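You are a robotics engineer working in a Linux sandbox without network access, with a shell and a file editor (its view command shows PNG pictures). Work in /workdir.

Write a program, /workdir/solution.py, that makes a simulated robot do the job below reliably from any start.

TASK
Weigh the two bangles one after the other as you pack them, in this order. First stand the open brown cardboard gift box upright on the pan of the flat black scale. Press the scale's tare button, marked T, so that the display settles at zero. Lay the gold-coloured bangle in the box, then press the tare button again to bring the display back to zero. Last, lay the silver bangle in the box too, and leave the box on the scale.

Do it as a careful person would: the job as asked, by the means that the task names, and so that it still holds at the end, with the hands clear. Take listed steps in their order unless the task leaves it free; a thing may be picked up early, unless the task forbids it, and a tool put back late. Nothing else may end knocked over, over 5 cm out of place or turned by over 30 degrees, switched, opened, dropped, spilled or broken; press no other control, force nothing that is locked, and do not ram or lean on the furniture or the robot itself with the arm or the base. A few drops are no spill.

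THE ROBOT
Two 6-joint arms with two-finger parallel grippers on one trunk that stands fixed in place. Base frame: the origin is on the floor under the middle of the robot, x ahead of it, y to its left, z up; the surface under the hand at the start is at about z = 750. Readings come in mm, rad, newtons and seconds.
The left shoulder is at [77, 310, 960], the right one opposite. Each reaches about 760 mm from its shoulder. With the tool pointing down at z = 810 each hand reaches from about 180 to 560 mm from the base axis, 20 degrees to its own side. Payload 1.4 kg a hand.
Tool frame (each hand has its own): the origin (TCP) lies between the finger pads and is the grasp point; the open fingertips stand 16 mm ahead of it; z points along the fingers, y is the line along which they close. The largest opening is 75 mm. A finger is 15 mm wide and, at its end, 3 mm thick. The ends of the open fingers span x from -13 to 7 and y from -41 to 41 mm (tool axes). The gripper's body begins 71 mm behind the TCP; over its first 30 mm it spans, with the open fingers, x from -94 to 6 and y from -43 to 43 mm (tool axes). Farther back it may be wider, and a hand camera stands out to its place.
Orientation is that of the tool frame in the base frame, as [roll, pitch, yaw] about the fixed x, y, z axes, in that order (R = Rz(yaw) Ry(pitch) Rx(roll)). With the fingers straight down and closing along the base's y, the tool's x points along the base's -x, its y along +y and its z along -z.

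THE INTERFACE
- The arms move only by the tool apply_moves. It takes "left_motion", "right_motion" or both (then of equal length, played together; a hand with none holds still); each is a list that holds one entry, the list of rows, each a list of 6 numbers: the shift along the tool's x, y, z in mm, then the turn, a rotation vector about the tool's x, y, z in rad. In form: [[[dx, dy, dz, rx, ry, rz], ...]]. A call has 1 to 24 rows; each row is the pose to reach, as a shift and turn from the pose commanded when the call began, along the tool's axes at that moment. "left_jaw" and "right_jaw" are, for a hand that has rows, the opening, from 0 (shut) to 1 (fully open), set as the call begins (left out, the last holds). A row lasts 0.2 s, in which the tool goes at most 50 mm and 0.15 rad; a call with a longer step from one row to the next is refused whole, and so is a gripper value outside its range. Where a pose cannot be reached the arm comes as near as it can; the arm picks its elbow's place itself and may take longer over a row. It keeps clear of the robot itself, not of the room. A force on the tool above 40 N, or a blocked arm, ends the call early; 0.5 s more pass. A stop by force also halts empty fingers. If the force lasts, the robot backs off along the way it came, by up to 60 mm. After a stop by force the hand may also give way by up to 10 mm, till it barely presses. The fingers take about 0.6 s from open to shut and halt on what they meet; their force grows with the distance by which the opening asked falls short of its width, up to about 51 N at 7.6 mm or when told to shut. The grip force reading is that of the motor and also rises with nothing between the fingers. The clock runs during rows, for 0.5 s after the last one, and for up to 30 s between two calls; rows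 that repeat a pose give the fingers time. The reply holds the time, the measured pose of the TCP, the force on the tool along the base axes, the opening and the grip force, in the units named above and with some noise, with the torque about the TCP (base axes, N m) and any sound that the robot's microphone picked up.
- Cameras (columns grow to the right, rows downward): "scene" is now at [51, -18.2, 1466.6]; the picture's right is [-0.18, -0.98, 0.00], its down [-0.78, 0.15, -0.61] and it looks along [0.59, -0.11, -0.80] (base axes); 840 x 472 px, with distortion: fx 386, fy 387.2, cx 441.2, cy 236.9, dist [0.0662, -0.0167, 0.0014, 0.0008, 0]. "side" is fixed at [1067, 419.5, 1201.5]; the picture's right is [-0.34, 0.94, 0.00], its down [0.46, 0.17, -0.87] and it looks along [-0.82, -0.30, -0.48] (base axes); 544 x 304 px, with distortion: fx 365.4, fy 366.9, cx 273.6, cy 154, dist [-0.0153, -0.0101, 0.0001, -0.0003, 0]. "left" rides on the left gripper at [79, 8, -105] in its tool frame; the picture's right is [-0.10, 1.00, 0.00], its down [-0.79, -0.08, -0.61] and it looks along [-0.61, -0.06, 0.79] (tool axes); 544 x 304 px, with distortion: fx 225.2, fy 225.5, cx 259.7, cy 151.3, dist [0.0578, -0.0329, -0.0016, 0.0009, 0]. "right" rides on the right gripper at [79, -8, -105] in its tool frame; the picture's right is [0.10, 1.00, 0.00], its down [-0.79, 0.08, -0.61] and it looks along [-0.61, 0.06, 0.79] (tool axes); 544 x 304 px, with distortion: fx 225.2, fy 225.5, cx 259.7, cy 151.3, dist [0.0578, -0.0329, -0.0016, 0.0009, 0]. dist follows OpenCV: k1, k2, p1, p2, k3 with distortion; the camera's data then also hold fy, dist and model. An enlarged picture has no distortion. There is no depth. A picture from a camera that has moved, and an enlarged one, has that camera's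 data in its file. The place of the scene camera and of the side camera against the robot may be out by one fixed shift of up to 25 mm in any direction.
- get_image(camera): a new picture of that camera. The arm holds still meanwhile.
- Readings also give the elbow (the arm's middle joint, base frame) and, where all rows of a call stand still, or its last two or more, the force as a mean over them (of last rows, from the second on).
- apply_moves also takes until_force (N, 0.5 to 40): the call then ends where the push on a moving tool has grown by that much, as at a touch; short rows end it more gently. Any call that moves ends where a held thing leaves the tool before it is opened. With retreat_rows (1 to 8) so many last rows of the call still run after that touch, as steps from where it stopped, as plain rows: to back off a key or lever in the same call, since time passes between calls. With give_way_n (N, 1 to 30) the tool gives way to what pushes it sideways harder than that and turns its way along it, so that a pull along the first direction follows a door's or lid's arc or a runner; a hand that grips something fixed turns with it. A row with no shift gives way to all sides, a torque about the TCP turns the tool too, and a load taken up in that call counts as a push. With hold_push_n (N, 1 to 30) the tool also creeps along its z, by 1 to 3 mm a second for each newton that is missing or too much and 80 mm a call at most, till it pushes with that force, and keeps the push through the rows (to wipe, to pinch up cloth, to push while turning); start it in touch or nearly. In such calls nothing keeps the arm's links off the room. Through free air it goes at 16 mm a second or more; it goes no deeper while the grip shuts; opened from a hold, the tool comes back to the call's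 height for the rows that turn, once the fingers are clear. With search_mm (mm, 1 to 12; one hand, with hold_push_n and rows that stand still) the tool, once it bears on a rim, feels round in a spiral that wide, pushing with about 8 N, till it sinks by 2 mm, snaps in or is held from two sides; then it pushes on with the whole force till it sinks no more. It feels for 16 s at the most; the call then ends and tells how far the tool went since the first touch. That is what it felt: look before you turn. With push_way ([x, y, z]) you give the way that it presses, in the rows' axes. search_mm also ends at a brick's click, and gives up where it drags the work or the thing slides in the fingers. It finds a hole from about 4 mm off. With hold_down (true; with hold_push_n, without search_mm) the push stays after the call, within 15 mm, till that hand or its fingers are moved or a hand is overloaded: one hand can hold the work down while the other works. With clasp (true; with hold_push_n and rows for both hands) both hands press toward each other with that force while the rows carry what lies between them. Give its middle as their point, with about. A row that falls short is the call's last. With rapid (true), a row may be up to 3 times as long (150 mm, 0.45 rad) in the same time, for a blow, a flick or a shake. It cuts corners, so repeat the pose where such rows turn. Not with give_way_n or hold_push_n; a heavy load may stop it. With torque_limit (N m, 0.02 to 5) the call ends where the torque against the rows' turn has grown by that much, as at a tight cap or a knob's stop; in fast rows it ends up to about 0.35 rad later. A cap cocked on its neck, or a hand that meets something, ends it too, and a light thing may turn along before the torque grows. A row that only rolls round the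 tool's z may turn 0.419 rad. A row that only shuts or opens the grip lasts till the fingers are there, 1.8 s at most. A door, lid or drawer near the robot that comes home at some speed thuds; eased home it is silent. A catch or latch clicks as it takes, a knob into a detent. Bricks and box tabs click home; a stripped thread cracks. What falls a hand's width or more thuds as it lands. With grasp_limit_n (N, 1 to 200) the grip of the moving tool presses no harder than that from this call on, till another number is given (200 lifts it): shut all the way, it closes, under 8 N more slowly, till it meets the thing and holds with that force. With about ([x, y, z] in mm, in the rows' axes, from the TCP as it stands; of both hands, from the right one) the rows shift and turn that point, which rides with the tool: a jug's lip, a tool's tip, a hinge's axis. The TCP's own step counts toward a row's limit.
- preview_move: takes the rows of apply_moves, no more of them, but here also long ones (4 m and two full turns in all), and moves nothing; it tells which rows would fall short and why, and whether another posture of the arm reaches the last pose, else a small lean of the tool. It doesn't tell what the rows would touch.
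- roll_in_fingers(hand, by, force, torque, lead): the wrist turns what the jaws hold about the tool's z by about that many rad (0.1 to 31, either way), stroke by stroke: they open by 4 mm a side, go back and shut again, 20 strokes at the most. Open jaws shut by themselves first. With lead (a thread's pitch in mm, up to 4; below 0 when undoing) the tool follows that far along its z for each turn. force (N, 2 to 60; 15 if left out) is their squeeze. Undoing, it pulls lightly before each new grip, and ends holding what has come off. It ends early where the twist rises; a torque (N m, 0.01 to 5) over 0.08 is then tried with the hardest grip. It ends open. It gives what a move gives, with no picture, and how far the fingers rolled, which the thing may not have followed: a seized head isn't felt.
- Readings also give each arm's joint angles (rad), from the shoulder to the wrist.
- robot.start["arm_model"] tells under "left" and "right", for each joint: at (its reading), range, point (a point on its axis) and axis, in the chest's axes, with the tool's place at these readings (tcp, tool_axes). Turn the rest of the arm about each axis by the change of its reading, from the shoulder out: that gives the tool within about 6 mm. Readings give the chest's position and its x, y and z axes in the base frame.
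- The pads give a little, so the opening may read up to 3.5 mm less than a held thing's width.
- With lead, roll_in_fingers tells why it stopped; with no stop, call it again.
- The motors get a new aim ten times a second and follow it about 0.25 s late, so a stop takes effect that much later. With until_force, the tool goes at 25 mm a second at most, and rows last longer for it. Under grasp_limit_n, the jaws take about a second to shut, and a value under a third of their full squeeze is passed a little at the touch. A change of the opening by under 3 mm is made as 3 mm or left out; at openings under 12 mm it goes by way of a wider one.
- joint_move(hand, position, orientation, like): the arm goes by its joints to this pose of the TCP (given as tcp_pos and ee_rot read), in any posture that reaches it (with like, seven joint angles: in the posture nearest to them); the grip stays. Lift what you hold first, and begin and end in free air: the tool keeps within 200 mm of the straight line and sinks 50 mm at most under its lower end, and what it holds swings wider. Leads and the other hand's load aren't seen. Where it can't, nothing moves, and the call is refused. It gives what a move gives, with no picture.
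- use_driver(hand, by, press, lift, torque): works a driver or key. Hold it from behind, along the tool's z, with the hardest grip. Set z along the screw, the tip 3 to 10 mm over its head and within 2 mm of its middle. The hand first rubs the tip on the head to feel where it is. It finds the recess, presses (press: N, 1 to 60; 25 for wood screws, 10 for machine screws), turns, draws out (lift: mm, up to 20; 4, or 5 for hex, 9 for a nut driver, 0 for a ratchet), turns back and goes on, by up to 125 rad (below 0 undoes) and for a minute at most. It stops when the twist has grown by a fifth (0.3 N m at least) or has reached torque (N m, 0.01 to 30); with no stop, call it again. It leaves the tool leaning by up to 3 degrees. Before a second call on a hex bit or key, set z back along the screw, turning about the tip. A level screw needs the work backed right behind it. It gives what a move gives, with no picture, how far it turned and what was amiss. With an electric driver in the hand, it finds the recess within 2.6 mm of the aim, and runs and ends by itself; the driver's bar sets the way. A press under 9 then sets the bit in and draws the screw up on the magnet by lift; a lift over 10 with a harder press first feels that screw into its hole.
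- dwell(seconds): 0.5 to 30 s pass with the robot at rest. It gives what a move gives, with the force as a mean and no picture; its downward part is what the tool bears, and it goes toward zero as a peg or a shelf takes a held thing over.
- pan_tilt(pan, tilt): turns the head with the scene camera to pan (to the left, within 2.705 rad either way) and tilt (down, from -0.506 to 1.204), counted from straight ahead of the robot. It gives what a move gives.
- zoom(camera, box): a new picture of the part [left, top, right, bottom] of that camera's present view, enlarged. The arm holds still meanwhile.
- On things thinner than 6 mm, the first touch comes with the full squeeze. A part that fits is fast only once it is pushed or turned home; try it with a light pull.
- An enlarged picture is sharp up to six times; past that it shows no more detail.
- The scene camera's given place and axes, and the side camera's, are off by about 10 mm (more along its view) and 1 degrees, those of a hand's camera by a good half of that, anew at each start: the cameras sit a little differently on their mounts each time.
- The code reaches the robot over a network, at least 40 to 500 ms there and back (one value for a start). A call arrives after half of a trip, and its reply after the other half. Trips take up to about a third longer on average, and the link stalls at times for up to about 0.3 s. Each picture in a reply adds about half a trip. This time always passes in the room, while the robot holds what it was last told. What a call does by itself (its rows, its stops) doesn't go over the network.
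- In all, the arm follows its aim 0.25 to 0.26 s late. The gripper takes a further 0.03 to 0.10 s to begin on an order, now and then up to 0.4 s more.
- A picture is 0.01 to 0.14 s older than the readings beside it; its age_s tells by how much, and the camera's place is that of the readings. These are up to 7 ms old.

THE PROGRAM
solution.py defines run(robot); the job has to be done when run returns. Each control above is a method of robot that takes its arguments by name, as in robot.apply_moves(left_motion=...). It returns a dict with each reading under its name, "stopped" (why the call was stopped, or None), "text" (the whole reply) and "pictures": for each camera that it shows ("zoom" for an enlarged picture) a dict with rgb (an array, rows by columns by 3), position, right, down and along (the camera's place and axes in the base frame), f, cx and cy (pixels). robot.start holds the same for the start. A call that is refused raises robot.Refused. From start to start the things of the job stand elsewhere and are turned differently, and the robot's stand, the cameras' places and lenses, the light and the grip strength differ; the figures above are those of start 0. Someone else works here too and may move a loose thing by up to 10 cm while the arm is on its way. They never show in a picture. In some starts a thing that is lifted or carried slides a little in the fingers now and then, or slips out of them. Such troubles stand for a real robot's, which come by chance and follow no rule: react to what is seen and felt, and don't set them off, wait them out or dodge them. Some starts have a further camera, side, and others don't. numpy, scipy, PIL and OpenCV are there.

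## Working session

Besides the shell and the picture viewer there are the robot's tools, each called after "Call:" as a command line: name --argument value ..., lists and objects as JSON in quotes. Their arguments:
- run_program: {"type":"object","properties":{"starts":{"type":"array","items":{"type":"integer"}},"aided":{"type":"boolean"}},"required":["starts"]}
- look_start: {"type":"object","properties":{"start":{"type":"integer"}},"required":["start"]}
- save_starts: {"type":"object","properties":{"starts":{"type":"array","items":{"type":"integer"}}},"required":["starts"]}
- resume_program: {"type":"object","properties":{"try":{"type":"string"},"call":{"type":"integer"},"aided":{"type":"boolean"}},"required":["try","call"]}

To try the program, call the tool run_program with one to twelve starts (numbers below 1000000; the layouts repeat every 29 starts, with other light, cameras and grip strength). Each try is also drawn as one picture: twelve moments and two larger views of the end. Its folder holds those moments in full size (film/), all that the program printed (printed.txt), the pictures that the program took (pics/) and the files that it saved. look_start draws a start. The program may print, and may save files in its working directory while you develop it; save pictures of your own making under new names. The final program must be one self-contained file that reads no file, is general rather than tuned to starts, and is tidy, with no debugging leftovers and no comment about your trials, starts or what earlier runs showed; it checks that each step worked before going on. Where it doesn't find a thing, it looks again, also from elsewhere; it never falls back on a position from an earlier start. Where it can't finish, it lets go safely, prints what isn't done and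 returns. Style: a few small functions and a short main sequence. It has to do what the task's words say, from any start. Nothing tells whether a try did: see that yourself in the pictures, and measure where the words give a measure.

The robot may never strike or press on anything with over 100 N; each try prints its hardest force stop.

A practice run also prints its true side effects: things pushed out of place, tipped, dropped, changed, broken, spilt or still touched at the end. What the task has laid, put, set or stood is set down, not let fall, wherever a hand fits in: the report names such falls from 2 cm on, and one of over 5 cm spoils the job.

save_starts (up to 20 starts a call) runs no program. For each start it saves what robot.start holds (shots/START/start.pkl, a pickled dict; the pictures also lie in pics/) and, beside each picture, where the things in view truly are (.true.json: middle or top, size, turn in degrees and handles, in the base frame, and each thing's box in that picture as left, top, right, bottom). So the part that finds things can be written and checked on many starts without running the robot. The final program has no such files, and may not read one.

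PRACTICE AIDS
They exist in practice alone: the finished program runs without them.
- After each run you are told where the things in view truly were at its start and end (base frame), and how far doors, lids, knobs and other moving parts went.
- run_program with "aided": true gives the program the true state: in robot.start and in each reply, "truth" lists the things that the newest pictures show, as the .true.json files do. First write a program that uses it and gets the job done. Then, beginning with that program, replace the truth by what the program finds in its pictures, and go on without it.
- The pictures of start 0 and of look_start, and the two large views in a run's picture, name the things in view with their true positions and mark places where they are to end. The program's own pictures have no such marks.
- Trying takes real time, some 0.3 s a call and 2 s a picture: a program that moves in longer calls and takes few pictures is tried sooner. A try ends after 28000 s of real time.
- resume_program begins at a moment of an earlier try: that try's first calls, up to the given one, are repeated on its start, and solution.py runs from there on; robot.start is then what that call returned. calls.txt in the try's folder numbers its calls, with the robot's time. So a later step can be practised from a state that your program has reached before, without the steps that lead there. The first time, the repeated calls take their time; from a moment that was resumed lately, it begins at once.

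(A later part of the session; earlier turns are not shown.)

Call:
run_program --starts '[40,49,52,53,63,67]'

```text
start 40: the program ran to its end; ended at 232 s after 163 calls; force stops 0; side effects: none; picture: runs/010_start40/film.png
truly, at the start (base frame, mm): gift box middle [561.0, 141.0, 764.0], turned -19.0 degrees; kitchen scale pan top [479.0, -55.0, 768.0], turned -135.0 degrees; kitchen scale tare button middle [367.0, -21.0, 769.0], slid to -0.0 (shut 0.0, open 2.0); brass bangle middle [257.0, -180.0, 752.0], turned 65.0 degrees; gift box top [561.0, 141.0, 751.0], turned -19.0 degrees; silver bangle middle [301.0, -318.0, 752.0], turned -50.0 degrees; pliers middle [524.0, -294.0, 758.0], turned -65.0 degrees; teaspoon middle [417.0, -417.0, 757.0], turned -50.0 degrees; kitchen scale middle [467.0, -42.0, 759.0], turned -135.0 degrees; ruler middle [509.0, -410.0, 751.0], turned -43.0 degrees
truly, at the end (base frame, mm): gift box middle [484.0, -61.0, 782.0], turned -23.0 degrees; kitchen scale pan top [479.0, -55.0, 768.0], turned -135.0 degrees; kitchen scale tare button middle [367.0, -21.0, 769.0], slid to -0.0 (shut 0.0, open 2.0); brass bangle middle [487.0, -59.0, 772.0], turned -71.0 degrees; gift box top [484.0, -61.0, 769.0], turned -23.0 degrees; silver bangle middle [488.0, -61.0, 777.0], turned 100.0 degrees; teaspoon middle [417.0, -417.0, 757.0], turned -50.0 degrees
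truly, parts that move: kitchen scale tare button slides from 0 (shut) to 2 (open) mm: -0 at the start, -0 to 2 on the way, -0 at the end; bead organiser lid turns from 0 (shut) to 110 (open) degrees: -0 at the start, -0 to -0 on the way, -0 at the end
inside True [ 5.7 -4.   4. ] tilt 0.0 call 100
inside True [2.  1.3 5.9] tilt 0.1 call 104
head check gold bangle True
inside True [ 2.6 -7.1  9.4] tilt 0.0 call 157
inside True [ 2.9 -8.5 -0.3] tilt 0.7 call 161
head check silver bangle True
Done: both bangles are weighed and lie in the box on the scale.

start 49: the program ran to its end; ended at 66 s after 56 calls; force stops 0; side effects: none; picture: runs/010_start49/film.png
truly, at the start (base frame, mm): gift box middle [266.0, 611.0, 764.0], turned 15.0 degrees; kitchen scale pan top [328.0, 350.0, 768.0], turned -90.0 degrees; kitchen scale tare button middle [224.0, 295.0, 769.0], slid to -0.0 (shut 0.0, open 2.0); brass bangle middle [217.0, 63.0, 752.0], turned 159.0 degrees; gift box top [266.0, 611.0, 751.0], turned 15.0 degrees; silver bangle middle [328.0, 74.0, 752.0], turned 105.0 degrees; kitchen scale middle [310.0, 350.0, 759.0], turned -90.0 degrees; teaspoon middle [540.0, 50.0, 757.0], turned -5.0 degrees; pliers middle [528.0, 212.0, 758.0], turned -20.0 degrees; rose pendant middle [530.0, 715.0, 769.0], turned -90.0 degrees; ruler middle [600.0, 120.0, 751.0], turned 2.0 degrees
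truly, at the end (base frame, mm): gift box middle [328.0, 352.0, 782.0], turned 14.0 degrees; kitchen scale pan top [328.0, 350.0, 768.0], turned -90.0 degrees; kitchen scale tare button middle [224.0, 295.0, 769.0], slid to -0.0 (shut 0.0, open 2.0); brass bangle middle [217.0, 63.0, 752.0], turned 159.0 degrees; gift box top [328.0, 352.0, 769.0], turned 14.0 degrees; silver bangle middle [328.0, 74.0, 752.0], turned 105.0 degrees; kitchen scale middle [310.0, 350.0, 759.0], turned -90.0 degrees
truly, parts that move: kitchen scale tare button slides from 0 (shut) to 2 (open) mm: -0 at the start, -0 to -0 on the way, -0 at the end; bead organiser lid turns from 0 (shut) to 110 (open) degrees: -0 at the start, -0 to -0 on the way, -0 at the end; 4 mm gold ring lid turns from 0 (shut) to 105 (open) degrees: -0 at the start, -0 to -0 on the way, -0 at the end; 5 mm gold ring lid turns from 0 (shut) to 105 (open) degrees: -0 at the start, -0 to -0 on the way, -0 at the end; 6 mm gold ring lid turns from 0 (shut) to 105 (open) degrees: -0 at the start, -0 to -0 on the way, -0 at the end
Setback: it is out of the left arm's reach
Setback: it is out of the left arm's reach
Setback: it is out of the left arm's reach
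Setback: it is out of the left arm's reach
Setback: it is out of the left arm's reach
Setback: it is out of the left arm's reach
Not done: tare the box; lay the gold bangle in the box; tare the gold bangle; lay the silver bangle in the box; leave the box on the scale

start 52: the program ran to its end; ended at 472 s after 269 calls; force stops 0; side effects: none; picture: runs/010_start52/film.png
truly, at the start (base frame, mm): gift box middle [776.0, 182.0, 764.0], turned -162.0 degrees; kitchen scale pan top [585.0, -20.0, 768.0], turned -135.0 degrees; kitchen scale tare button middle [473.0, 15.0, 769.0], slid to -0.0 (shut 0.0, open 2.0); brass bangle middle [357.0, -88.0, 752.0], turned -96.0 degrees; gift box top [776.0, 182.0, 751.0], turned -162.0 degrees; silver bangle middle [441.0, -237.0, 752.0], turned -64.0 degrees; teaspoon middle [523.0, -382.0, 757.0], turned -50.0 degrees; pliers middle [630.0, -259.0, 758.0], turned -65.0 degrees; kitchen scale middle [573.0, -7.0, 759.0], turned -135.0 degrees; ruler middle [615.0, -375.0, 751.0], turned -43.0 degrees
truly, at the end (base frame, mm): gift box middle [579.0, -20.0, 782.0], turned 167.0 degrees; kitchen scale pan top [585.0, -20.0, 768.0], turned -135.0 degrees; kitchen scale tare button middle [473.0, 15.0, 769.0], slid to -0.0 (shut 0.0, open 2.0); brass bangle middle [588.0, -15.0, 772.0], turned -108.0 degrees; gift box top [579.0, -20.0, 769.0], turned 167.0 degrees; silver bangle middle [583.0, -18.0, 777.0], turned -58.0 degrees
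truly, parts that move: kitchen scale tare button slides from 0 (shut) to 2 (open) mm: -0 at the start, -0 to 1.7 on the way, -0 at the end; 4 mm gold ring lid turns from 0 (shut) to 105 (open) degrees: -0 at the start, -0 to -0 on the way, -0 at the end; bead organiser lid turns from 0 (shut) to 110 (open) degrees: -0 at the start, -0 to -0 on the way, -0 at the end
ZERO? None 57
Setback: the gold bangle can't be set down
inside True [ 4.6 -6.1  1.9] tilt 0.0 call 201
inside True [-10.4   2.9  21.9] tilt 1.8 call 205
head check gold bangle True
ZERO? None 224
inside True [ 3.7 -2.8  4.4] tilt 0.0 call 263
inside True [8.9 3.5 0.3] tilt 0.4 call 267
head check silver bangle True
Done: both bangles are weighed and lie in the box on the scale.

start 53: the program ran to its end; ended at 223 s after 161 calls; force stops 0; side effects: none; picture: runs/010_start53/film.png
truly, at the start (base frame, mm): gift box middle [718.0, 57.0, 764.0], turned -125.0 degrees; kitchen scale pan top [550.0, -55.0, 768.0], turned -135.0 degrees; kitchen scale tare button middle [438.0, -21.0, 769.0], slid to -0.0 (shut 0.0, open 2.0); brass bangle middle [256.0, -190.0, 752.0], turned -20.0 degrees; gift box top [718.0, 57.0, 751.0], turned -125.0 degrees; silver bangle middle [443.0, -243.0, 752.0], turned 136.0 degrees; kitchen scale middle [537.0, -42.0, 759.0], turned -135.0 degrees; pliers middle [595.0, -294.0, 758.0], turned -65.0 degrees; teaspoon middle [488.0, -417.0, 757.0], turned -50.0 degrees; ruler middle [580.0, -410.0, 751.0], turned -43.0 degrees
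truly, at the end (base frame, mm): gift box middle [546.0, -55.0, 782.0], turned 177.0 degrees; kitchen scale pan top [550.0, -55.0, 768.0], turned -135.0 degrees; kitchen scale tare button middle [438.0, -21.0, 769.0], slid to -0.0 (shut 0.0, open 2.0); brass bangle middle [551.0, -51.0, 772.0], turned -149.0 degrees; gift box top [546.0, -55.0, 769.0], turned 177.0 degrees; silver bangle middle [550.0, -55.0, 777.0], turned 122.0 degrees; teaspoon middle [488.0, -417.0, 757.0], turned -50.0 degrees
truly, parts that move: kitchen scale tare button slides from 0 (shut) to 2 (open) mm: -0 at the start, -0 to 1 on the way, -0 at the end; bead organiser lid turns from 0 (shut) to 110 (open) degrees: -0 at the start, -0 to -0 on the way, -0 at the end
inside True [ 4.1 -4.7  2.7] tilt 0.0 call 99
inside True [-7.5  4.4 16.7] tilt 1.7 call 103
head check gold bangle True
inside True [ 0.5 -4.1  4.5] tilt 0.0 call 155
inside True [7.7 1.2 3.6] tilt 0.3 call 159
head check silver bangle True
Done: both bangles are weighed and lie in the box on the scale.

start 63: the program ran to its end; ended at 503 s after 285 calls; force stops 0; side effects: none; picture: runs/010_start63/film.png
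truly, at the start (base frame, mm): gift box middle [612.0, 165.0, 764.0], turned -43.0 degrees; kitchen scale pan top [585.0, -20.0, 768.0], turned -135.0 degrees; kitchen scale tare button middle [473.0, 15.0, 769.0], slid to -0.0 (shut 0.0, open 2.0); brass bangle middle [360.0, -234.0, 752.0], turned 126.0 degrees; gift box top [612.0, 165.0, 751.0], turned -43.0 degrees; silver bangle middle [453.0, -117.0, 752.0], turned 17.0 degrees; kitchen scale middle [573.0, -7.0, 759.0], turned -135.0 degrees; pliers middle [630.0, -259.0, 758.0], turned -65.0 degrees; teaspoon middle [523.0, -382.0, 757.0], turned -50.0 degrees; ruler middle [615.0, -375.0, 751.0], turned -43.0 degrees
truly, at the end (base frame, mm): gift box middle [584.0, -33.0, 782.0], turned -21.0 degrees; kitchen scale pan top [585.0, -20.0, 768.0], turned -135.0 degrees; kitchen scale tare button middle [473.0, 15.0, 769.0], slid to -0.0 (shut 0.0, open 2.0); brass bangle middle [582.0, -23.0, 772.0], turned 113.0 degrees; gift box top [584.0, -33.0, 769.0], turned -21.0 degrees; silver bangle middle [573.0, -36.0, 776.0], turned 23.0 degrees
truly, parts that move: kitchen scale tare button slides from 0 (shut) to 2 (open) mm: -0 at the start, -0 to 1.5 on the way, -0 at the end; bead organiser lid turns from 0 (shut) to 110 (open) degrees: -0 at the start, -0 to -0 on the way, -0 at the end
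ZERO? None 70
Setback: the gold bangle can't be set down
inside True [ 2.5  0.5 -1.8] tilt 0.0 call 154
inside True [-3.9  4.9 14.7] tilt 1.3 call 158
head check gold bangle True
ZERO? None 172
inside True [10.1 -0.1  3.8] tilt 0.0 call 217
inside True [ 12.2 -10.8  -3.4] tilt 0.5 call 223
head check silver bangle True
Setback: the box isn't in the right hand
Done: both bangles are weighed and lie in the box on the scale.

start 67: the program ran to its end; ended at 255 s after 155 calls; force stops 0; side effects: none; picture: runs/010_start67/film.png
truly, at the start (base frame, mm): gift box middle [699.0, 139.0, 764.0], turned 166.0 degrees; kitchen scale pan top [550.0, -55.0, 768.0], turned -135.0 degrees; kitchen scale tare button middle [438.0, -21.0, 769.0], slid to -0.0 (shut 0.0, open 2.0); brass bangle middle [361.0, -195.0, 752.0], turned 135.0 degrees; gift box top [699.0, 139.0, 751.0], turned 166.0 degrees; silver bangle middle [454.0, -231.0, 752.0], turned 44.0 degrees; kitchen scale middle [537.0, -42.0, 759.0], turned -135.0 degrees; pliers middle [595.0, -294.0, 758.0], turned -65.0 degrees; teaspoon middle [488.0, -417.0, 757.0], turned -50.0 degrees
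truly, at the end (base frame, mm): gift box middle [550.0, -54.0, 782.0], turned 74.0 degrees; kitchen scale pan top [550.0, -55.0, 768.0], turned -135.0 degrees; kitchen scale tare button middle [438.0, -21.0, 769.0], slid to -0.0 (shut 0.0, open 2.0); brass bangle middle [557.0, -48.0, 772.0], turned 137.0 degrees; gift box top [550.0, -54.0, 769.0], turned 74.0 degrees; silver bangle middle [551.0, -55.0, 777.0], turned 48.0 degrees; teaspoon middle [488.0, -417.0, 757.0], turned -50.0 degrees
truly, parts that move: kitchen scale tare button slides from 0 (shut) to 2 (open) mm: -0 at the start, -0 to 0.8 on the way, -0 at the end; bead organiser lid turns from 0 (shut) to 110 (open) degrees: -0 at the start, -0 to -0 on the way, -0 at the end
inside True [ 4.9 -1.   0.7] tilt 0.0 call 96
inside True [-10.2   5.   17.5] tilt 1.4 call 100
head check gold bangle True
inside True [-5.4  2.4  3.6] tilt 0.0 call 149
inside True [ 8.1  0.9 -2.1] tilt 2.8 call 153
head check silver bangle True
Done: both bangles are weighed and lie in the box on the scale.
```

```bash
cd /workdir; ls runs | tail -8; tail -40 runs/010_start49/debug.txt | cut -c1-200
```

```text
008_start11
009_start0
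010_start40
010_start49
010_start52
010_start53
010_start63
010_start67
   [31] find scale m0.80 s0.49 p[311.5 357.3 769.9] d[1.1 3.3 1.2] yaw-88 tilt1.8 cpu0.8
[32] l n1 to[372.6 367.1 803. ] err[-0.  -0.4 -0.4] ang[-0.   0.1  0.1] w0.6   
   [33] refine box m0.82 s0.74 p[329.6 356.5 782. ] d[-0.2  0.1 -0.1] yaw105 tilt0.4 cpu0.1
   [34] find scale m0.75 s0.40 p[312.2 355.9 769.3] d[ 0.4 -0.5 -0.1] yaw-88 tilt0.3 cpu0.8
[35] l n1 to[373.2 366.4 798. ] err[-0.   1.3 -0.3] ang[0.2 0.1 0.2] w0.6   
[36] l n1 to[373.2 366.4 793. ] err[-0.5  0.5 -0.5] ang[ 0.1  0.2 -0.1] w0.6   
[37] l n1 to[373.2 366.4 788. ] err[-0.1  0.3  3.3] ang[-0.1 -0.1 -0.1] w0.6   
[38] l n2 to[373.2 366.4 783. ] err[-0.   0.6  7.5] ang[ 0.  -0.1 -0.2] w0.6   
[39] l n4 to[373.2 367.  790.5] err[-0.9  0.  -0.9] ang[-0.2  0.2  0. ] w12.6   
[40] l n6 to[372.  366.9 834.6] err[ 0.2  0.  -0.4] ang[ 0.1  0.1 -0. ] w12.6   
[41] l n2 to[372.  366.8 869.2] err[ 0.8 -0.9  0.1] ang[0.  0.  0.1] w12.6   
[42] l n11 to[ 143.3  514.5 1000. ] err[1.6 0.8 1. ] ang[ 0.2 -0.2 -0.2] w75.0   
   [43] find scale m0.98 s1.00 p[291.7 335.9 767.1] d[ 0.3  0.4 -0.9] yaw-91 tilt0.2 cpu0.0
   [44] find box m0.94 s1.00 p[307.8 336.6 769.4] d[-1.5  1.4  1.4] yaw14 tilt0.7 cpu0.1
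   [] on pan [-1.2  0.5  1.4]
   [45] find scale m0.98 s1.00 p[289.3 335.6 768. ] d[ 0.  0. -0.] yaw-91 tilt0.0 cpu0.0
   [46] find box m0.94 s1.00 p[307.7 336.8 769.4] d[-0.1  0.1 -0. ] yaw14 tilt0.7 cpu0.0
   [] on pan [-1.3  0.5  1.4]
Setback: it is out of the left arm's reach
   [47] find scale m0.97 s1.00 p[289.1 335.6 768.2] d[-0.1 -0.1  0.2] yaw-91 tilt0.0 cpu0.0
   [48] find box m0.94 s1.00 p[308.2 337.  769.1] d[ 0.5  0.2 -0.2] yaw14 tilt0.8 cpu0.1
   [] on pan [-1.4  0.6  1.1]
Setback: it is out of the left arm's reach
   [49] find scale m0.98 s1.00 p[289.6 335.8 767.9] d[ 0.1  0.  -0.1] yaw-91 tilt0.0 cpu0.0
   [50] find box m0.94 s1.00 p[307.9 336.5 769.3] d[-0.3 -0.5  0.1] yaw14 tilt0.7 cpu0.0
   [] on pan [-1.4  0.5  1.3]
Setback: it is out of the left arm's reach
   [51] find scale m0.95 s1.00 p[289.1 335.1 768.7] d[-0.3 -0.3  0.7] yaw-91 tilt0.2 cpu0.0
   [52] find box m0.94 s1.00 p[309.5 337.3 768.5] d[ 1.6  0.8 -0.7] yaw14 tilt0.8 cpu0.0
   [] on pan [-1.7  0.8  0.5]
Setback: it is out of the left arm's reach
   [53] find scale m0.98 s1.00 p[291.  336.2 767.2] d[ 0.3  0.3 -0.8] yaw-91 tilt0.2 cpu0.0
   [54] find box m0.94 s1.00 p[307.9 336.2 769.3] d[-1.7 -1.1  0.8] yaw14 tilt0.7 cpu0.0
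   [] on pan [-1.3  0.5  1.3]
Setback: it is out of the left arm's reach
   [55] find scale m0.95 s1.00 p[289.3 335.1 768.2] d[-0.1 -0.1  0.2] yaw-91 tilt0.1 cpu0.0
   [56] find box m0.94 s1.00 p[308.2 337.4 769.1] d[ 0.4  1.2 -0.2] yaw14 tilt0.8 cpu0.1
   [] on pan [-1.4  0.6  1.1]
Setback: it is out of the left arm's reach
Not done: tare the box; lay the gold bangle in the box; tare the gold bangle; lay the silver bangle in the box; leave the box on the scale
```

```bash
cd /workdir && sed -n '/transfer gold/,$p' runs/010_start52/debug.txt | cut -c1-170 | head -190
```

```text
-- transfer gold bangle
[68] r n46 to[539.6 -61.4 866.2] err[0.6 0.9 2.3] ang[ 0.2 -0.   0.1] w74.9   
   [69] find box m0.67 s0.93 p[580.4  -8.9 743.1] d[ 10.4  23.9 -26.8] yaw71 tilt1.3 cpu1.1
-- take gold bangle
[70] r n9 to[ 325.4 -119.1  844.2] err[ 0.5  0.5 -0.3] ang[ 0.  -0.3  0.2] w24.1   
   [71] find gold bangle m1.00 s1.00 p[361.8 -81.9 754.9] d[10.5 16.6  6.3] yaw-0 tilt3.7 cpu0.1
[72] r n4 to[ 330.7 -105.2  787.9] err[-0.8 -0.9 -2.2] ang[0.1 0.2 0.2] w24.1   
   [73] find gold bangle m0.98 s0.83 p[355.2 -83.3 752.2] d[-1.5  1.4  0.3] yaw-0 tilt0.3 cpu0.0
[74] r n2 to[ 329.  -103.7  776.2] err[-0.4 -0.7 -0.9] ang[-0.1  0.2 -0.1] w24.1   
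[75] r n1 to[ 329.  -103.7  771.2] err[-0.2 -0.4 -0.8] ang[-0.1  0.2 -0.1] w24.1   
[76] r n1 to[ 329.  -103.7  766.2] err[ 0.1 -0.6  2.7] ang[-0.1  0.2 -0.2] w24.1   
[77] r n1 to[ 329.  -103.7  761.2] err[ 0.4 -1.   7.2] ang[-0.2 -0.1 -0. ] w24.1   
[78] r n6 to[ 329.4 -104.7  768.4] err[0.6 1.2 0.7] ang[ 0.  -0.4  0.4] w4.5  {'grasp_limit_n': 20} 
[79] r n3 to[ 330.  -103.5  797.1] err[ 0.9  0.5 -0.2] ang[-0.   0.2  0.1] w4.5   
-- put gold bangle
   [80] refine gold bangle m1.00 s0.70 p[356.5 -81.7 782.7] d[-1.2  0.3 -0.4] yaw132 tilt3.6 cpu0.0
[81] r n15 to[559.  -34.8 802.1] err[0.5 0.7 0.1] ang[ 0.   0.1 -0. ] w4.5   
   [82] refine gold bangle m0.79 s0.70 p[580.9  -6.5 792.3] d[-0.5  0.3 -0.6] yaw144 tilt10.2 cpu0.0
   [83] find box m0.41 s0.75 p[574.6  20.6 737.4] d[-8.1 27.7 -7.2] yaw56 tilt1.1 cpu1.2
[84] r n5 to[564.1 -32.3 769.7] err[10.4  3.9 20.6] ang[ 1.  -2.3 -0. ] w4.5   
[85] r n4 to[564.1 -32.3 764.7] err[10.2  5.9 24.4] ang[ 1.3 -2.8 -0. ] w4.5   
[86] r n2 to[574.3 -26.4 801.8] err[0.7 0.3 4.7] ang[ 0.2  0.  -0.1] w4.5   
[87] r n2 to[559.  -34.8 801.8] err[-3.3 -1.3 -2.5] ang[-0.3  0.8  0.3] w4.5   
   [88] refine gold bangle m0.88 s0.70 p[576.9  -8.4 788.8] d[ 0.  -0.  -0.2] yaw144 tilt9.1 cpu0.0
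   [89] find box m0.54 s0.83 p[582.5 -15.1 758.7] d[-0.1 -8.  14.1] yaw70 tilt4.9 cpu1.1
[90] r n4 to[564.1 -32.3 769.7] err[ 9.6  3.5 20. ] ang[ 0.7 -1.9 -0.2] w4.5   
[91] r n4 to[564.1 -32.3 764.7] err[10.5  6.8 24.7] ang[ 1.2 -2.6  0.2] w4.5   
[92] r n2 to[574.6 -25.5 801.7] err[3.3 1.4 9. ] ang[ 0.1 -0.6  0. ] w4.5   
[93] r n2 to[559.  -34.8 801.7] err[-1.  -2.4 -1.7] ang[-0.3  0.7 -0.1] w4.5   
   [94] refine gold bangle m0.87 s0.70 p[579.4  -9.9 789.5] d[ 0.  -0.2  0. ] yaw144 tilt8.8 cpu0.0
   [95] find box m0.48 s0.85 p[585.4 -14.2 757.8] d[ 2.7 -7.1 13.2] yaw69 tilt3.6 cpu1.1
[96] r n4 to[564.1 -32.3 769.7] err[ 9.3  6.1 20. ] ang[ 0.6 -2.  -0. ] w4.5   
[97] r n4 to[564.1 -32.3 764.7] err[12.8  5.6 24.8] ang[ 1.  -2.6 -0.2] w4.5   
[98] r n2 to[576.9 -26.7 801.5] err[ 5.1  1.9 17.5] ang[ 0.7 -1.1  0.1] w4.5   
[99] r n2 to[559.  -34.8 801.5] err[-2.4 -1.  -0.3] ang[-0.6  0.8  0.1] w4.5   
   [100] refine gold bangle m0.88 s0.70 p[577.9  -8.6 790.5] d[ 0.  -0.1 -0. ] yaw144 tilt8.1 cpu0.0
   [101] find box m0.41 s0.84 p[582.4 -12.5 756.5] d[-0.2 -5.4 11.9] yaw68 tilt1.7 cpu1.1
[102] r n5 to[564.1 -32.3 769.7] err[12.3  5.6 19.8] ang[ 1.2 -2.2 -0.3] w4.5   
[103] r n4 to[564.1 -32.3 764.7] err[13.1  8.8 24.8] ang[ 1.3 -2.8  0.2] w4.5   
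[104] r n1 to[577.2 -23.5 801.3] err[ 8.5  2.7 19. ] ang[ 0.6 -1.2 -0.1] w4.5   
[105] r n2 to[559.  -34.8 801.3] err[1.  2.5 1.4] ang[-0.1  0.3  0.3] w4.5   
   [106] refine gold bangle m0.86 s0.70 p[581.5  -5.1 792.2] d[ 0.2 -0.1 -0.2] yaw143 tilt8.0 cpu0.0
   [107] find box m0.48 s0.85 p[583.5  -7.8 754.2] d[ 0.9 -0.7  9.6] yaw67 tilt2.7 cpu1.1
[108] r n5 to[564.1 -32.3 769.7] err[ 7.6  1.7 19.8] ang[ 0.5 -1.5 -0.2] w4.5   
[109] r n4 to[564.1 -32.3 764.7] err[11.6  6.  24.9] ang[ 1.1 -2.4 -0.2] w4.5   
[110] r n1 to[575.7 -26.3 801. ] err[ 6.5  3.3 19.8] ang[ 0.6 -1.4  0. ] w4.5   
[111] r n2 to[559.  -34.8 801. ] err[-2.9 -1.2 -2.4] ang[-0.6  1.3 -0. ] w4.5   
   [112] refine gold bangle m0.86 s0.70 p[577.7  -9.1 787.5] d[ 0.1 -0.2 -0.1] yaw143 tilt6.8 cpu0.0
   [113] find box m0.51 s0.85 p[584.2 -16.6 758.6] d[ 1.6 -9.5 14. ] yaw69 tilt4.5 cpu1.1
[114] r n4 to[564.1 -32.3 769.7] err[ 9.8  2.  19.8] ang[ 0.2 -1.4 -0.3] w4.5   
[115] r n4 to[564.1 -32.3 764.7] err[11.9  5.7 25.8] ang[ 0.9 -2.4  0.1] w4.5   
[116] r n1 to[576.  -26.6 801. ] err[ 7.5  2.9 19.5] ang[ 0.6 -1.3 -0. ] w4.5   
[117] r n2 to[559.  -34.8 801. ] err[ 1.3  0.6 -2. ] ang[-0.4  0.6  0.2] w4.5   
   [118] refine gold bangle m0.85 s0.70 p[581.9  -7.  787.9] d[-0.   0.2 -0.3] yaw143 tilt7.0 cpu0.0
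   [119] find box m0.55 s0.83 p[586.3 -13.3 758.9] d[ 3.7 -6.2 14.3] yaw69 tilt3.9 cpu1.1
[120] r n4 to[564.1 -32.3 769.7] err[ 8.2  3.3 19.8] ang[ 0.9 -1.3 -0.2] w4.5   
[121] r n4 to[564.1 -32.3 764.7] err[12.9  6.5 24.6] ang[ 1.  -2.9  0.1] w4.5   
[122] r n1 to[577.  -25.8 801.1] err[ 3.4  1.7 12.5] ang[ 0.2 -0.5  0.1] w4.5   
[123] r n2 to[559.  -34.8 801.1] err[-1.8 -0.6 -1.4] ang[-0.5  1.1 -0. ] w4.5   
   [124] refine gold bangle m0.80 s0.70 p[578.9  -8.4 788.1] d[ 0.  -0.  -0.3] yaw143 tilt6.5 cpu0.0
   [125] find box m0.45 s0.84 p[583.9 -11.3 753.9] d[ 1.2 -4.3  9.3] yaw68 tilt2.0 cpu1.2
[126] r n4 to[564.1 -32.3 769.7] err[10.   2.6 20.2] ang[ 0.3 -1.5 -0.3] w4.5   
[127] r n4 to[564.1 -32.3 764.7] err[11.6  6.1 26. ] ang[ 0.9 -2.2  0.2] w4.5   
[128] r n1 to[575.7 -26.2 801.3] err[ 5.   3.2 13.8] ang[ 0.4 -0.6  0.1] w4.5   
[129] r n17 to[ 330.  -103.5  815.1] err[3.5 1.  4.4] ang[ 0.3 -0.1  0.2] w4.2   
[130] r n6 to[ 330.  -103.5  777.1] err[0.6 0.3 0.2] ang[-0.1  0.3  0.2] w4.2   
[131] r n1 to[ 330.  -103.5  772.1] err[ 1.2 -0.2  1. ] ang[-0.1  0.3  0.1] w4.2   
[132] r n1 to[ 330.  -103.5  767.1] err[1. 0. 2.] ang[-0.1  0.3  0.1] w4.2   
[133] r n1 to[ 330.  -103.5  762.1] err[ 1.2 -0.2  6.5] ang[-0.1  0.3  0.1] w4.2   
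[134] r n4 to[ 331.2 -103.7  768.6] err[-1.3 -1.4  0.6] ang[-0.4  0.2 -0.1] w13.3   
[135] r n6 to[ 327.2 -105.8  814.1] err[3.2 0.4 1.9] ang[0.  0.2 0.1] w13.3   
[136] r n2 to[ 328.4 -106.   850.9] err[3.3 0.6 1.8] ang[-0.1  0.1 -0. ] w13.3   
Setback: the gold bangle can't be set down
[138] r n46 to[ 143.2 -514.3 1000. ] err[3.2 0.9 3. ] ang[ 0.1 -0.   0.1] w74.5   
   [139] find scale m0.86 s1.00 p[567.4 -17.5 768.6] d[-0.5  0.1  0.6] yaw-136 tilt0.3 cpu0.7
   [140] find box m0.33 s1.00 p[593.6 -24.9 761.8] d[23.7  7.8 -8.1] yaw70 tilt1.6 cpu1.1
   [141] refine box m0.45 s1.00 p[644.9 -40.4 773. ] d[-3.2  2.3  3.6] yaw70 tilt2.7 cpu0.0
   [141] refine box m0.53 s1.00 p[670.7 -48.7 769.5] d[1.3 1.7 0. ] yaw70 tilt2.4 cpu0.0
   [142] find box m0.89 s1.00 p[671.8 -50.1 769.9] d[ 1.1 -1.4  0.4] yaw70 tilt0.5 cpu0.9
-- transfer box
[144] r n32 to[516.8 -66.6 858.7] err[2.2 0.3 3.5] ang[ 0.1 -0.1 -0.2] w74.5   
   [145] find scale m0.66 s0.96 p[576.2   3.2 773.9] d[ 5.1 21.1  5.9] yaw-136 tilt2.2 cpu0.8
-- take box
[146] r n4 to[593.6 -79.8 857.9] err[-0.  -1.5 -4. ] ang[-0.1  0.4 -0.3] w50.8   
   [147] find box m0.89 s0.95 p[676.6 -37.5 777. ] d[ 4.8 12.6  7.1] yaw68 tilt1.1 cpu1.1
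[148] r n4 to[615.2 -43.9 828.4] err[ 1.6  1.  -1.1] ang[-0.1  0.1 -0.1] w23.8   
   [149] find box m0.81 s0.95 p[671.6 -33.  774.6] d[-3.4  4.7 -0.7] yaw68 tilt0.2 cpu1.0
[150] r n1 to[611.9 -39.3 827.9] err[ 0.2 -0.1 -1.7] ang[-0.2  0.2  0.1] w23.8   
   [151] find box m0.87 s0.95 p[672.1 -32.7 776.3] d[0.3 0.5 1.5] yaw68 tilt0.2 cpu1.1
[152] r n5 to[626.6 -23.2 801.5] err[-0.2 -0.1 -0.8] ang[-0.1  0.3  0.3] w23.8   
[153] r n6 to[626.4 -23.3 800.7] err[-0.1  0.  -2.9] ang[-0.2 -0.1 -0.2] w0.3  {'grasp_limit_n': 20} 
[154] r n3 to[626.3 -23.3 825.8] err[-0.3 -0.2  1.9] ang[-0.1 -0.1 -0.1] w0.3   
-- put box
   [155] refine box m0.83 s0.71 p[674.1 -33.3 818.6] d[-0.8  1.2  2.9] yaw68 tilt16.0 cpu0.0
[156] r n8 to[537.1 -12.9 805.8] err[-0.7 -1.4  1.3] ang[-0.3  0.4 -0.1] w0.3   
   [157] refine box m0.77 s0.71 p[581.5 -17.3 784.7] d[ 0.6 -0.3  0. ] yaw75 tilt0.6 cpu0.0
   [158] find scale m0.89 s0.65 p[570.6   1.5 774.9] d[-3.9  1.2  4.3] yaw-137 tilt1.6 cpu0.7
[159] r n1 to[531.5 -11.4 808.9] err[-0.5  0.2  0.3] ang[-0.2  0.5 -0.1] w0.3   
   [160] refine box m0.76 s0.71 p[575.9 -14.6 786.9] d[-0.2  0.   0. ] yaw75 tilt0.4 cpu0.0
   [161] find scale m0.89 s0.61 p[570.    1.2 774.2] d[ 0.3 -0.2  0.2] yaw-137 tilt0.2 cpu0.7
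[162] r n1 to[532.1 -11.7 804.2] err[-0.3 -1.6 -2.2] ang[-0.2  0.2 -0. ] w0.3   
[163] r n1 to[532.1 -11.7 799.2] err[-1.8  0.2 -3. ] ang[-0.3  0.4 -0. ] w0.3   
[164] r n1 to[532.1 -11.7 794.2] err[-0.6 -1.3  1.1] ang[-0.2  0.4 -0.1] w0.3   
[165] r n1 to[532.1 -11.7 789.2] err[-1.5  0.5  6. ] ang[-0.2  0.3  0. ] w0.3   
[166] r n2 to[532.1 -11.7 784.2] err[-0.6 -0.9 10.4] ang[-0.2  0.3 -0.1] w0.3   
[167] r n4 to[531.5 -12.6 794.6] err[-1.1 -1.1 -1.3] ang[0.1 0.2 0.2] w12.6   
[168] r n6 to[524.1 -37.9 830.7] err[ 1.3 -0.3  0.5] ang[-0.3  0.2 -0.1] w12.6   
[169] r n2 to[520.6 -56.9 860.4] err[ 1.  -0.1  2.5] ang[ 0.1 -0.2 -0.1] w12.6   
[171] r n34 to[ 143.2 -514.3 1000. ] err[0.2 1.6 3. ] ang[-0.2 -0.1 -0. ] w74.9   
   [172] find scale m0.99 s1.00 p[572.1 -17.9 766.8] d[ 0.9 -0.1 -1.2] yaw-136 tilt0.4 cpu0.0
   [173] find box m0.94 s1.00 p[572.8 -30.2 770.4] d[-10.9   0.4   2.4] yaw-13 tilt0.5 cpu0.0
   [] on pan [ 5.6 -4.9  2.4]
   [174] find gold bangle m0.98 s1.00 p[351.  -97.6 749.1] d[-0.3  1.   0.5] yaw0 tilt1.2 cpu0.0
-- transfer gold bangle
[176] r n26 to[538.  -34.2 867.6] err[-0.6 -0.4 -5.1] ang[-0.3  0.4  0.2] w74.9   
   [177] find box m0.99 s0.93 p[585.9 -14.5 775.9] d[13.1 15.7  5.6] yaw75 tilt1.4 cpu0.3
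-- take gold bangle
[178] r n9 to[ 320.3 -109.9  845. ] err[0.9 0.9 4.4] ang[ 0.3 -0.3 -0.2] w41.6   
   [179] find gold bangle m0.97 s1.00 p[358.3 -82.8 750.6] d[ 7.2 14.8  1.5] yaw0 tilt1.5 cpu0.0
[180] r n4 to[328.8 -97.3 786.5] err[-0.2 -0.7 -0.6] ang[-0.1 -0.  -0. ] w23.8   
   [181] find gold bangle m0.99 s0.82 p[358.1 -82.4 748.7] d[-1.4  2.7 -1.7] yaw0 tilt0.5 cpu0.0
[182] r n2 to[327.2 -94.4 772.7] err[-1.1 -1.  -0.6] ang[-0.1  0.4  0.2] w23.8   
[183] r n1 to[327.2 -94.4 767.7] err[-0.8 -0.6 -0.2] ang[-0.1  0.4  0.2] w23.8   
[184] r n1 to[327.2 -94.4 762.7] err[-0.8 -0.6  4.5] ang[-0.1  0.4  0.2] w23.8   
[185] r n2 to[327.2 -94.4 757.7] err[-0.9 -0.3  9.2] ang[-0.1  0.4  0.2] w24.1   
[186] r n6 to[326.3 -94.7 766.9] err[-1.4 -0.9  0.6] ang[-0.1  0.4  0.1] w5.6  {'grasp_limit_n': 20} 
[187] r n3 to[324.9 -95.6 795.5] err[ 0.   0.  -0.1] ang[-0.3  0.1  0.1] w5.6   
-- put gold bangle
   [188] refine gold bangle m0.95 s0.67 p[353.4 -82.7 776.5] d[-1.8  0.3 -2.3] yaw-68 tilt4.9 cpu0.0
[189] r n15 to[548.6 -18.4 832.6] err[0.3 0.1 0.1] ang[-0.  -0.1  0.4] w5.6   
   [190] refine gold bangle m0.93 s0.67 p[582.6 -13.4 818.4] d[ 0.2 -0.1 -0.6] yaw-83 tilt5.0 cpu0.0
   [191] find box m0.93 s0.82 p[580.6 -14.6 773.4] d[-3.1 -0.2 -1.4] yaw75 tilt0.5 cpu0.0
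[192] r n5 to[550.7 -16.2 798.8] err[-2.1 -0.8 -3.9] ang[-0.2  0.7 -0.1] w5.6   
[193] r n1 to[550.7 -16.2 793.8] err[-1.   0.7 -1.2] ang[-0.1  0.   0. ] w5.6   
[194] r n1 to[550.7 -16.2 788.8] err[1.4 0.8 2.7] ang[ 0.5 -0.3 -0.1] w5.6   
[195] r n1 to[550.7 -16.2 783.8] err[1.1 2.3 7.2] ang[ 0.4 -0.4  0.3] w5.6   
[196] r n2 to[550.7 -16.2 778.8] err[ 3.1  1.4 11.8] ang[ 0.6 -0.6  0.1] w5.6   
[197] r n4 to[553.8 -14.8 790.6] err[2.8 1.2 1.8] ang[ 0.3 -0.6 -0.2] w12.6   
[198] r n6 to[549.4 -14.8 836.8] err[ 1.4 -0.   1. ] ang[ 0.  -0.2 -0. ] w12.6   
[199] r n2 to[545.  -15.7 872.3] err[ 1.2 -0.3  2.2] ang[ 0.  -0.1  0.1] w12.6   
   [200] find box m0.96 s0.87 p[578.8 -12.7 774.1] d[-2.2  2.2  0.6] yaw75 tilt0.2 cpu0.0
   [201] find gold bangle m0.84 s1.00 p[586.4  -9.3 776.3] d[7.5 3.7 0.7] yaw75 tilt0.5 cpu0.4
inside True [ 4.6 -6.1  1.9] tilt 0.0 call 201
[203] r n27 to[ 143.2 -514.3 1000. ] err[0.4 0.8 2.1] ang[-0.5 -0.1 -0.1] w74.9   
   [204] find box m0.94 s1.00 p[572.2 -29.9 770.4] d[-0.6  0.3  0. ] yaw-13 tilt0.5 cpu0.0
   [205] find gold bangle m0.67 s1.00 p[562.7 -24.9 792.3] d[-9.5  5.  20.4] yaw0 tilt1.5 cpu0.5
inside True [-10.4   2.9  21.9] tilt 1.8 call 205
head check gold bangle True
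   [206] find scale m0.99 s1.00 p[567.3 -17.  768.4] d[-0.3  0.   0.4] yaw-136 tilt0.0 cpu0.0
   [207] find box m0.94 s1.00 p[572.5 -30.4 770. ] d[ 0.3 -0.4 -0.4] yaw-13 tilt0.5 cpu0.0
   [] on pan [ 5.6 -5.4  2. ]
[209] l n26 to[469.2   5.9 867. ] err[0.5 1.  2.4] ang[-0.1 -0.6 -0.3] w0.0   
   [210] find scale m0.87 s0.71 p[572.6  -2.5 764.4] d[ 4.9 14.9 -3.6] yaw-132 tilt1.7 cpu0.7
[211] l n4 to[475.1  17.6 805.2] err[-2.6  1.8 -6.3] ang[0.4 0.7 0.1] w0.0   
   [212] find scale m0.88 s0.35 p[578.1   4.1 760.5] d[ 3.5  4.3 -5.7] yaw-132 tilt1.4 cpu0.7
[213] l n3 to[473.   19.2 838.9] err[0.8 0.5 1.1] ang[0.1 0.3 0. ] w0.0   
   [214] find scale m0.84 s0.60 p[577.    3.6 760.8] d[ 2.4  3.8 -5.4] yaw-132 tilt1.1 cpu0.7
[215] l n4 to[475.4  20.2 900. ] err[-7.   5.5 -2.8] ang[0.4 0.7 0.1] w0.0   
[216] l n3 to[476.6  19.9 859.1] err[1.6 0.5 7.2] ang[-0.4 -0.3 -0. ] w0.0   
   [217] find scale m0.86 s0.74 p[574.1  -3.1 765.2] d[-2.1 -5.3  5.1] yaw-133 tilt1.2 cpu0.7
[218] l n4 to[475.9  16.4 805.2] err[-0.4  1.1 -3.8] ang[0.2 0.2 0. ] w0.0   
   [219] find scale m0.91 s0.43 p[576.1   0.2 761.9] d[ 0.6  1.7 -4.3] yaw-133 tilt1.8 cpu0.7
[220] l n2 to[475.7  17.8 786.8] err[ 1.  -0.5  1.3] ang[-0.1 -0.2 -0.1] w0.0   
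[221] l n1 to[475.7  17.8 781.8] err[ 0.7 -0.2  3.2] ang[-0.2 -0.  -0. ] w0.0 CLICK  
[222] l n4 to[476.4  17.6 828.8] err[ 1.4 -1.1  0.3] ang[-0.  -0.2 -0.1] w0.0   
   [225] find scale m0.84 s0.58 p[575.4  -0.  759.5] d[ 0.2  0.5 -0.4] yaw-133 tilt0.1 cpu0.7
   [224] zero None
ZERO? None 224
[226] l n2 to[477.8  16.5 850. ] err[-0.1  0.5 -1.6] ang[ 0.2  0.4 -0. ] w0.0   
[228] l n26 to[ 143.2  514.5 1000. ] err[ 0.5 -1.7  1.6] ang[0.3 0.  0.2] w74.9   
   [229] find scale m0.99 s1.00 p[568.  -17.4 767.6] d[ 0.4  0.  -0.4] yaw-136 tilt0.0 cpu0.0
   [230] zero True
   [231] find scale m0.99 s1.00 p[568.  -17.  767.8] d[ 0.2  0.  -0.2] yaw-136 tilt0.1 cpu0.0
   [232] find box m0.94 s1.00 p[572.2 -29.3 770.6] d[-0.3  1.1  0.6] yaw-13 tilt0.6 cpu0.0
   [] on pan [ 5.9 -5.6  2.6]
   [233] find silver bangle m1.00 s1.00 p[ 433.  -245.3  750.9] d[ 0.4 -1.2  0.5] yaw0 tilt1.5 cpu0.0
-- transfer silver bangle
[235] r n26 to[537.4 -33.3 867.8] err[-0.3 -1.   0.5] ang[ 0.  -0.   0.3] w74.9   
   [236] find box m0.98 s0.95 p[579.5 -15.1 771.6] d[ 7.3 14.1  1.1] yaw75 tilt1.0 cpu0.3
-- take silver bangle
[237] r n10 to[ 400.5 -252.   847. ] err[1.2 0.3 0.6] ang[ 0.1 -0.4  0.1] w38.8   
   [238] find silver bangle m1.00 s1.00 p[ 442.6 -240.5  750.6] d[ 9.6  4.7 -0.3] yaw1 tilt1.7 cpu0.0
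[239] r n4 to[ 412.2 -245.3  787.7] err[-2.8 -0.3 -2.6] ang[0.1 0.4 0. ] w24.1   
   [240] find silver bangle m1.00 s0.80 p[ 443.3 -236.4  750.5] d[-1.3  2.2 -1.2] yaw1 tilt0.2 cpu0.0
[241] r n2 to[ 410.9 -243.   774.6] err[-0.6  0.  -1.4] ang[0.3 0.2 0.1] w24.1   
[242] r n1 to[ 410.9 -243.   769.6] err[-0.2 -0.1 -0.6] ang[0.2 0.  0.1] w24.1   
[243] r n1 to[ 410.9 -243.   764.6] err[0.1 0.1 0.6] ang[0.1 0.1 0.2] w24.1   
[244] r n1 to[ 410.9 -243.   759.6] err[0.3 0.1 5.2] ang[0.2 0.  0.1] w23.8   
[245] r n2 to[ 410.9 -243.   754.6] err[0.3 0.1 9.7] ang[0.2 0.  0.1] w23.8   
[246] r n6 to[ 411.2 -242.9  764.3] err[3.5 0.8 0.7] ang[ 0.  -0.7 -0.1] w3.5  {'grasp_limit_n': 20} 
```

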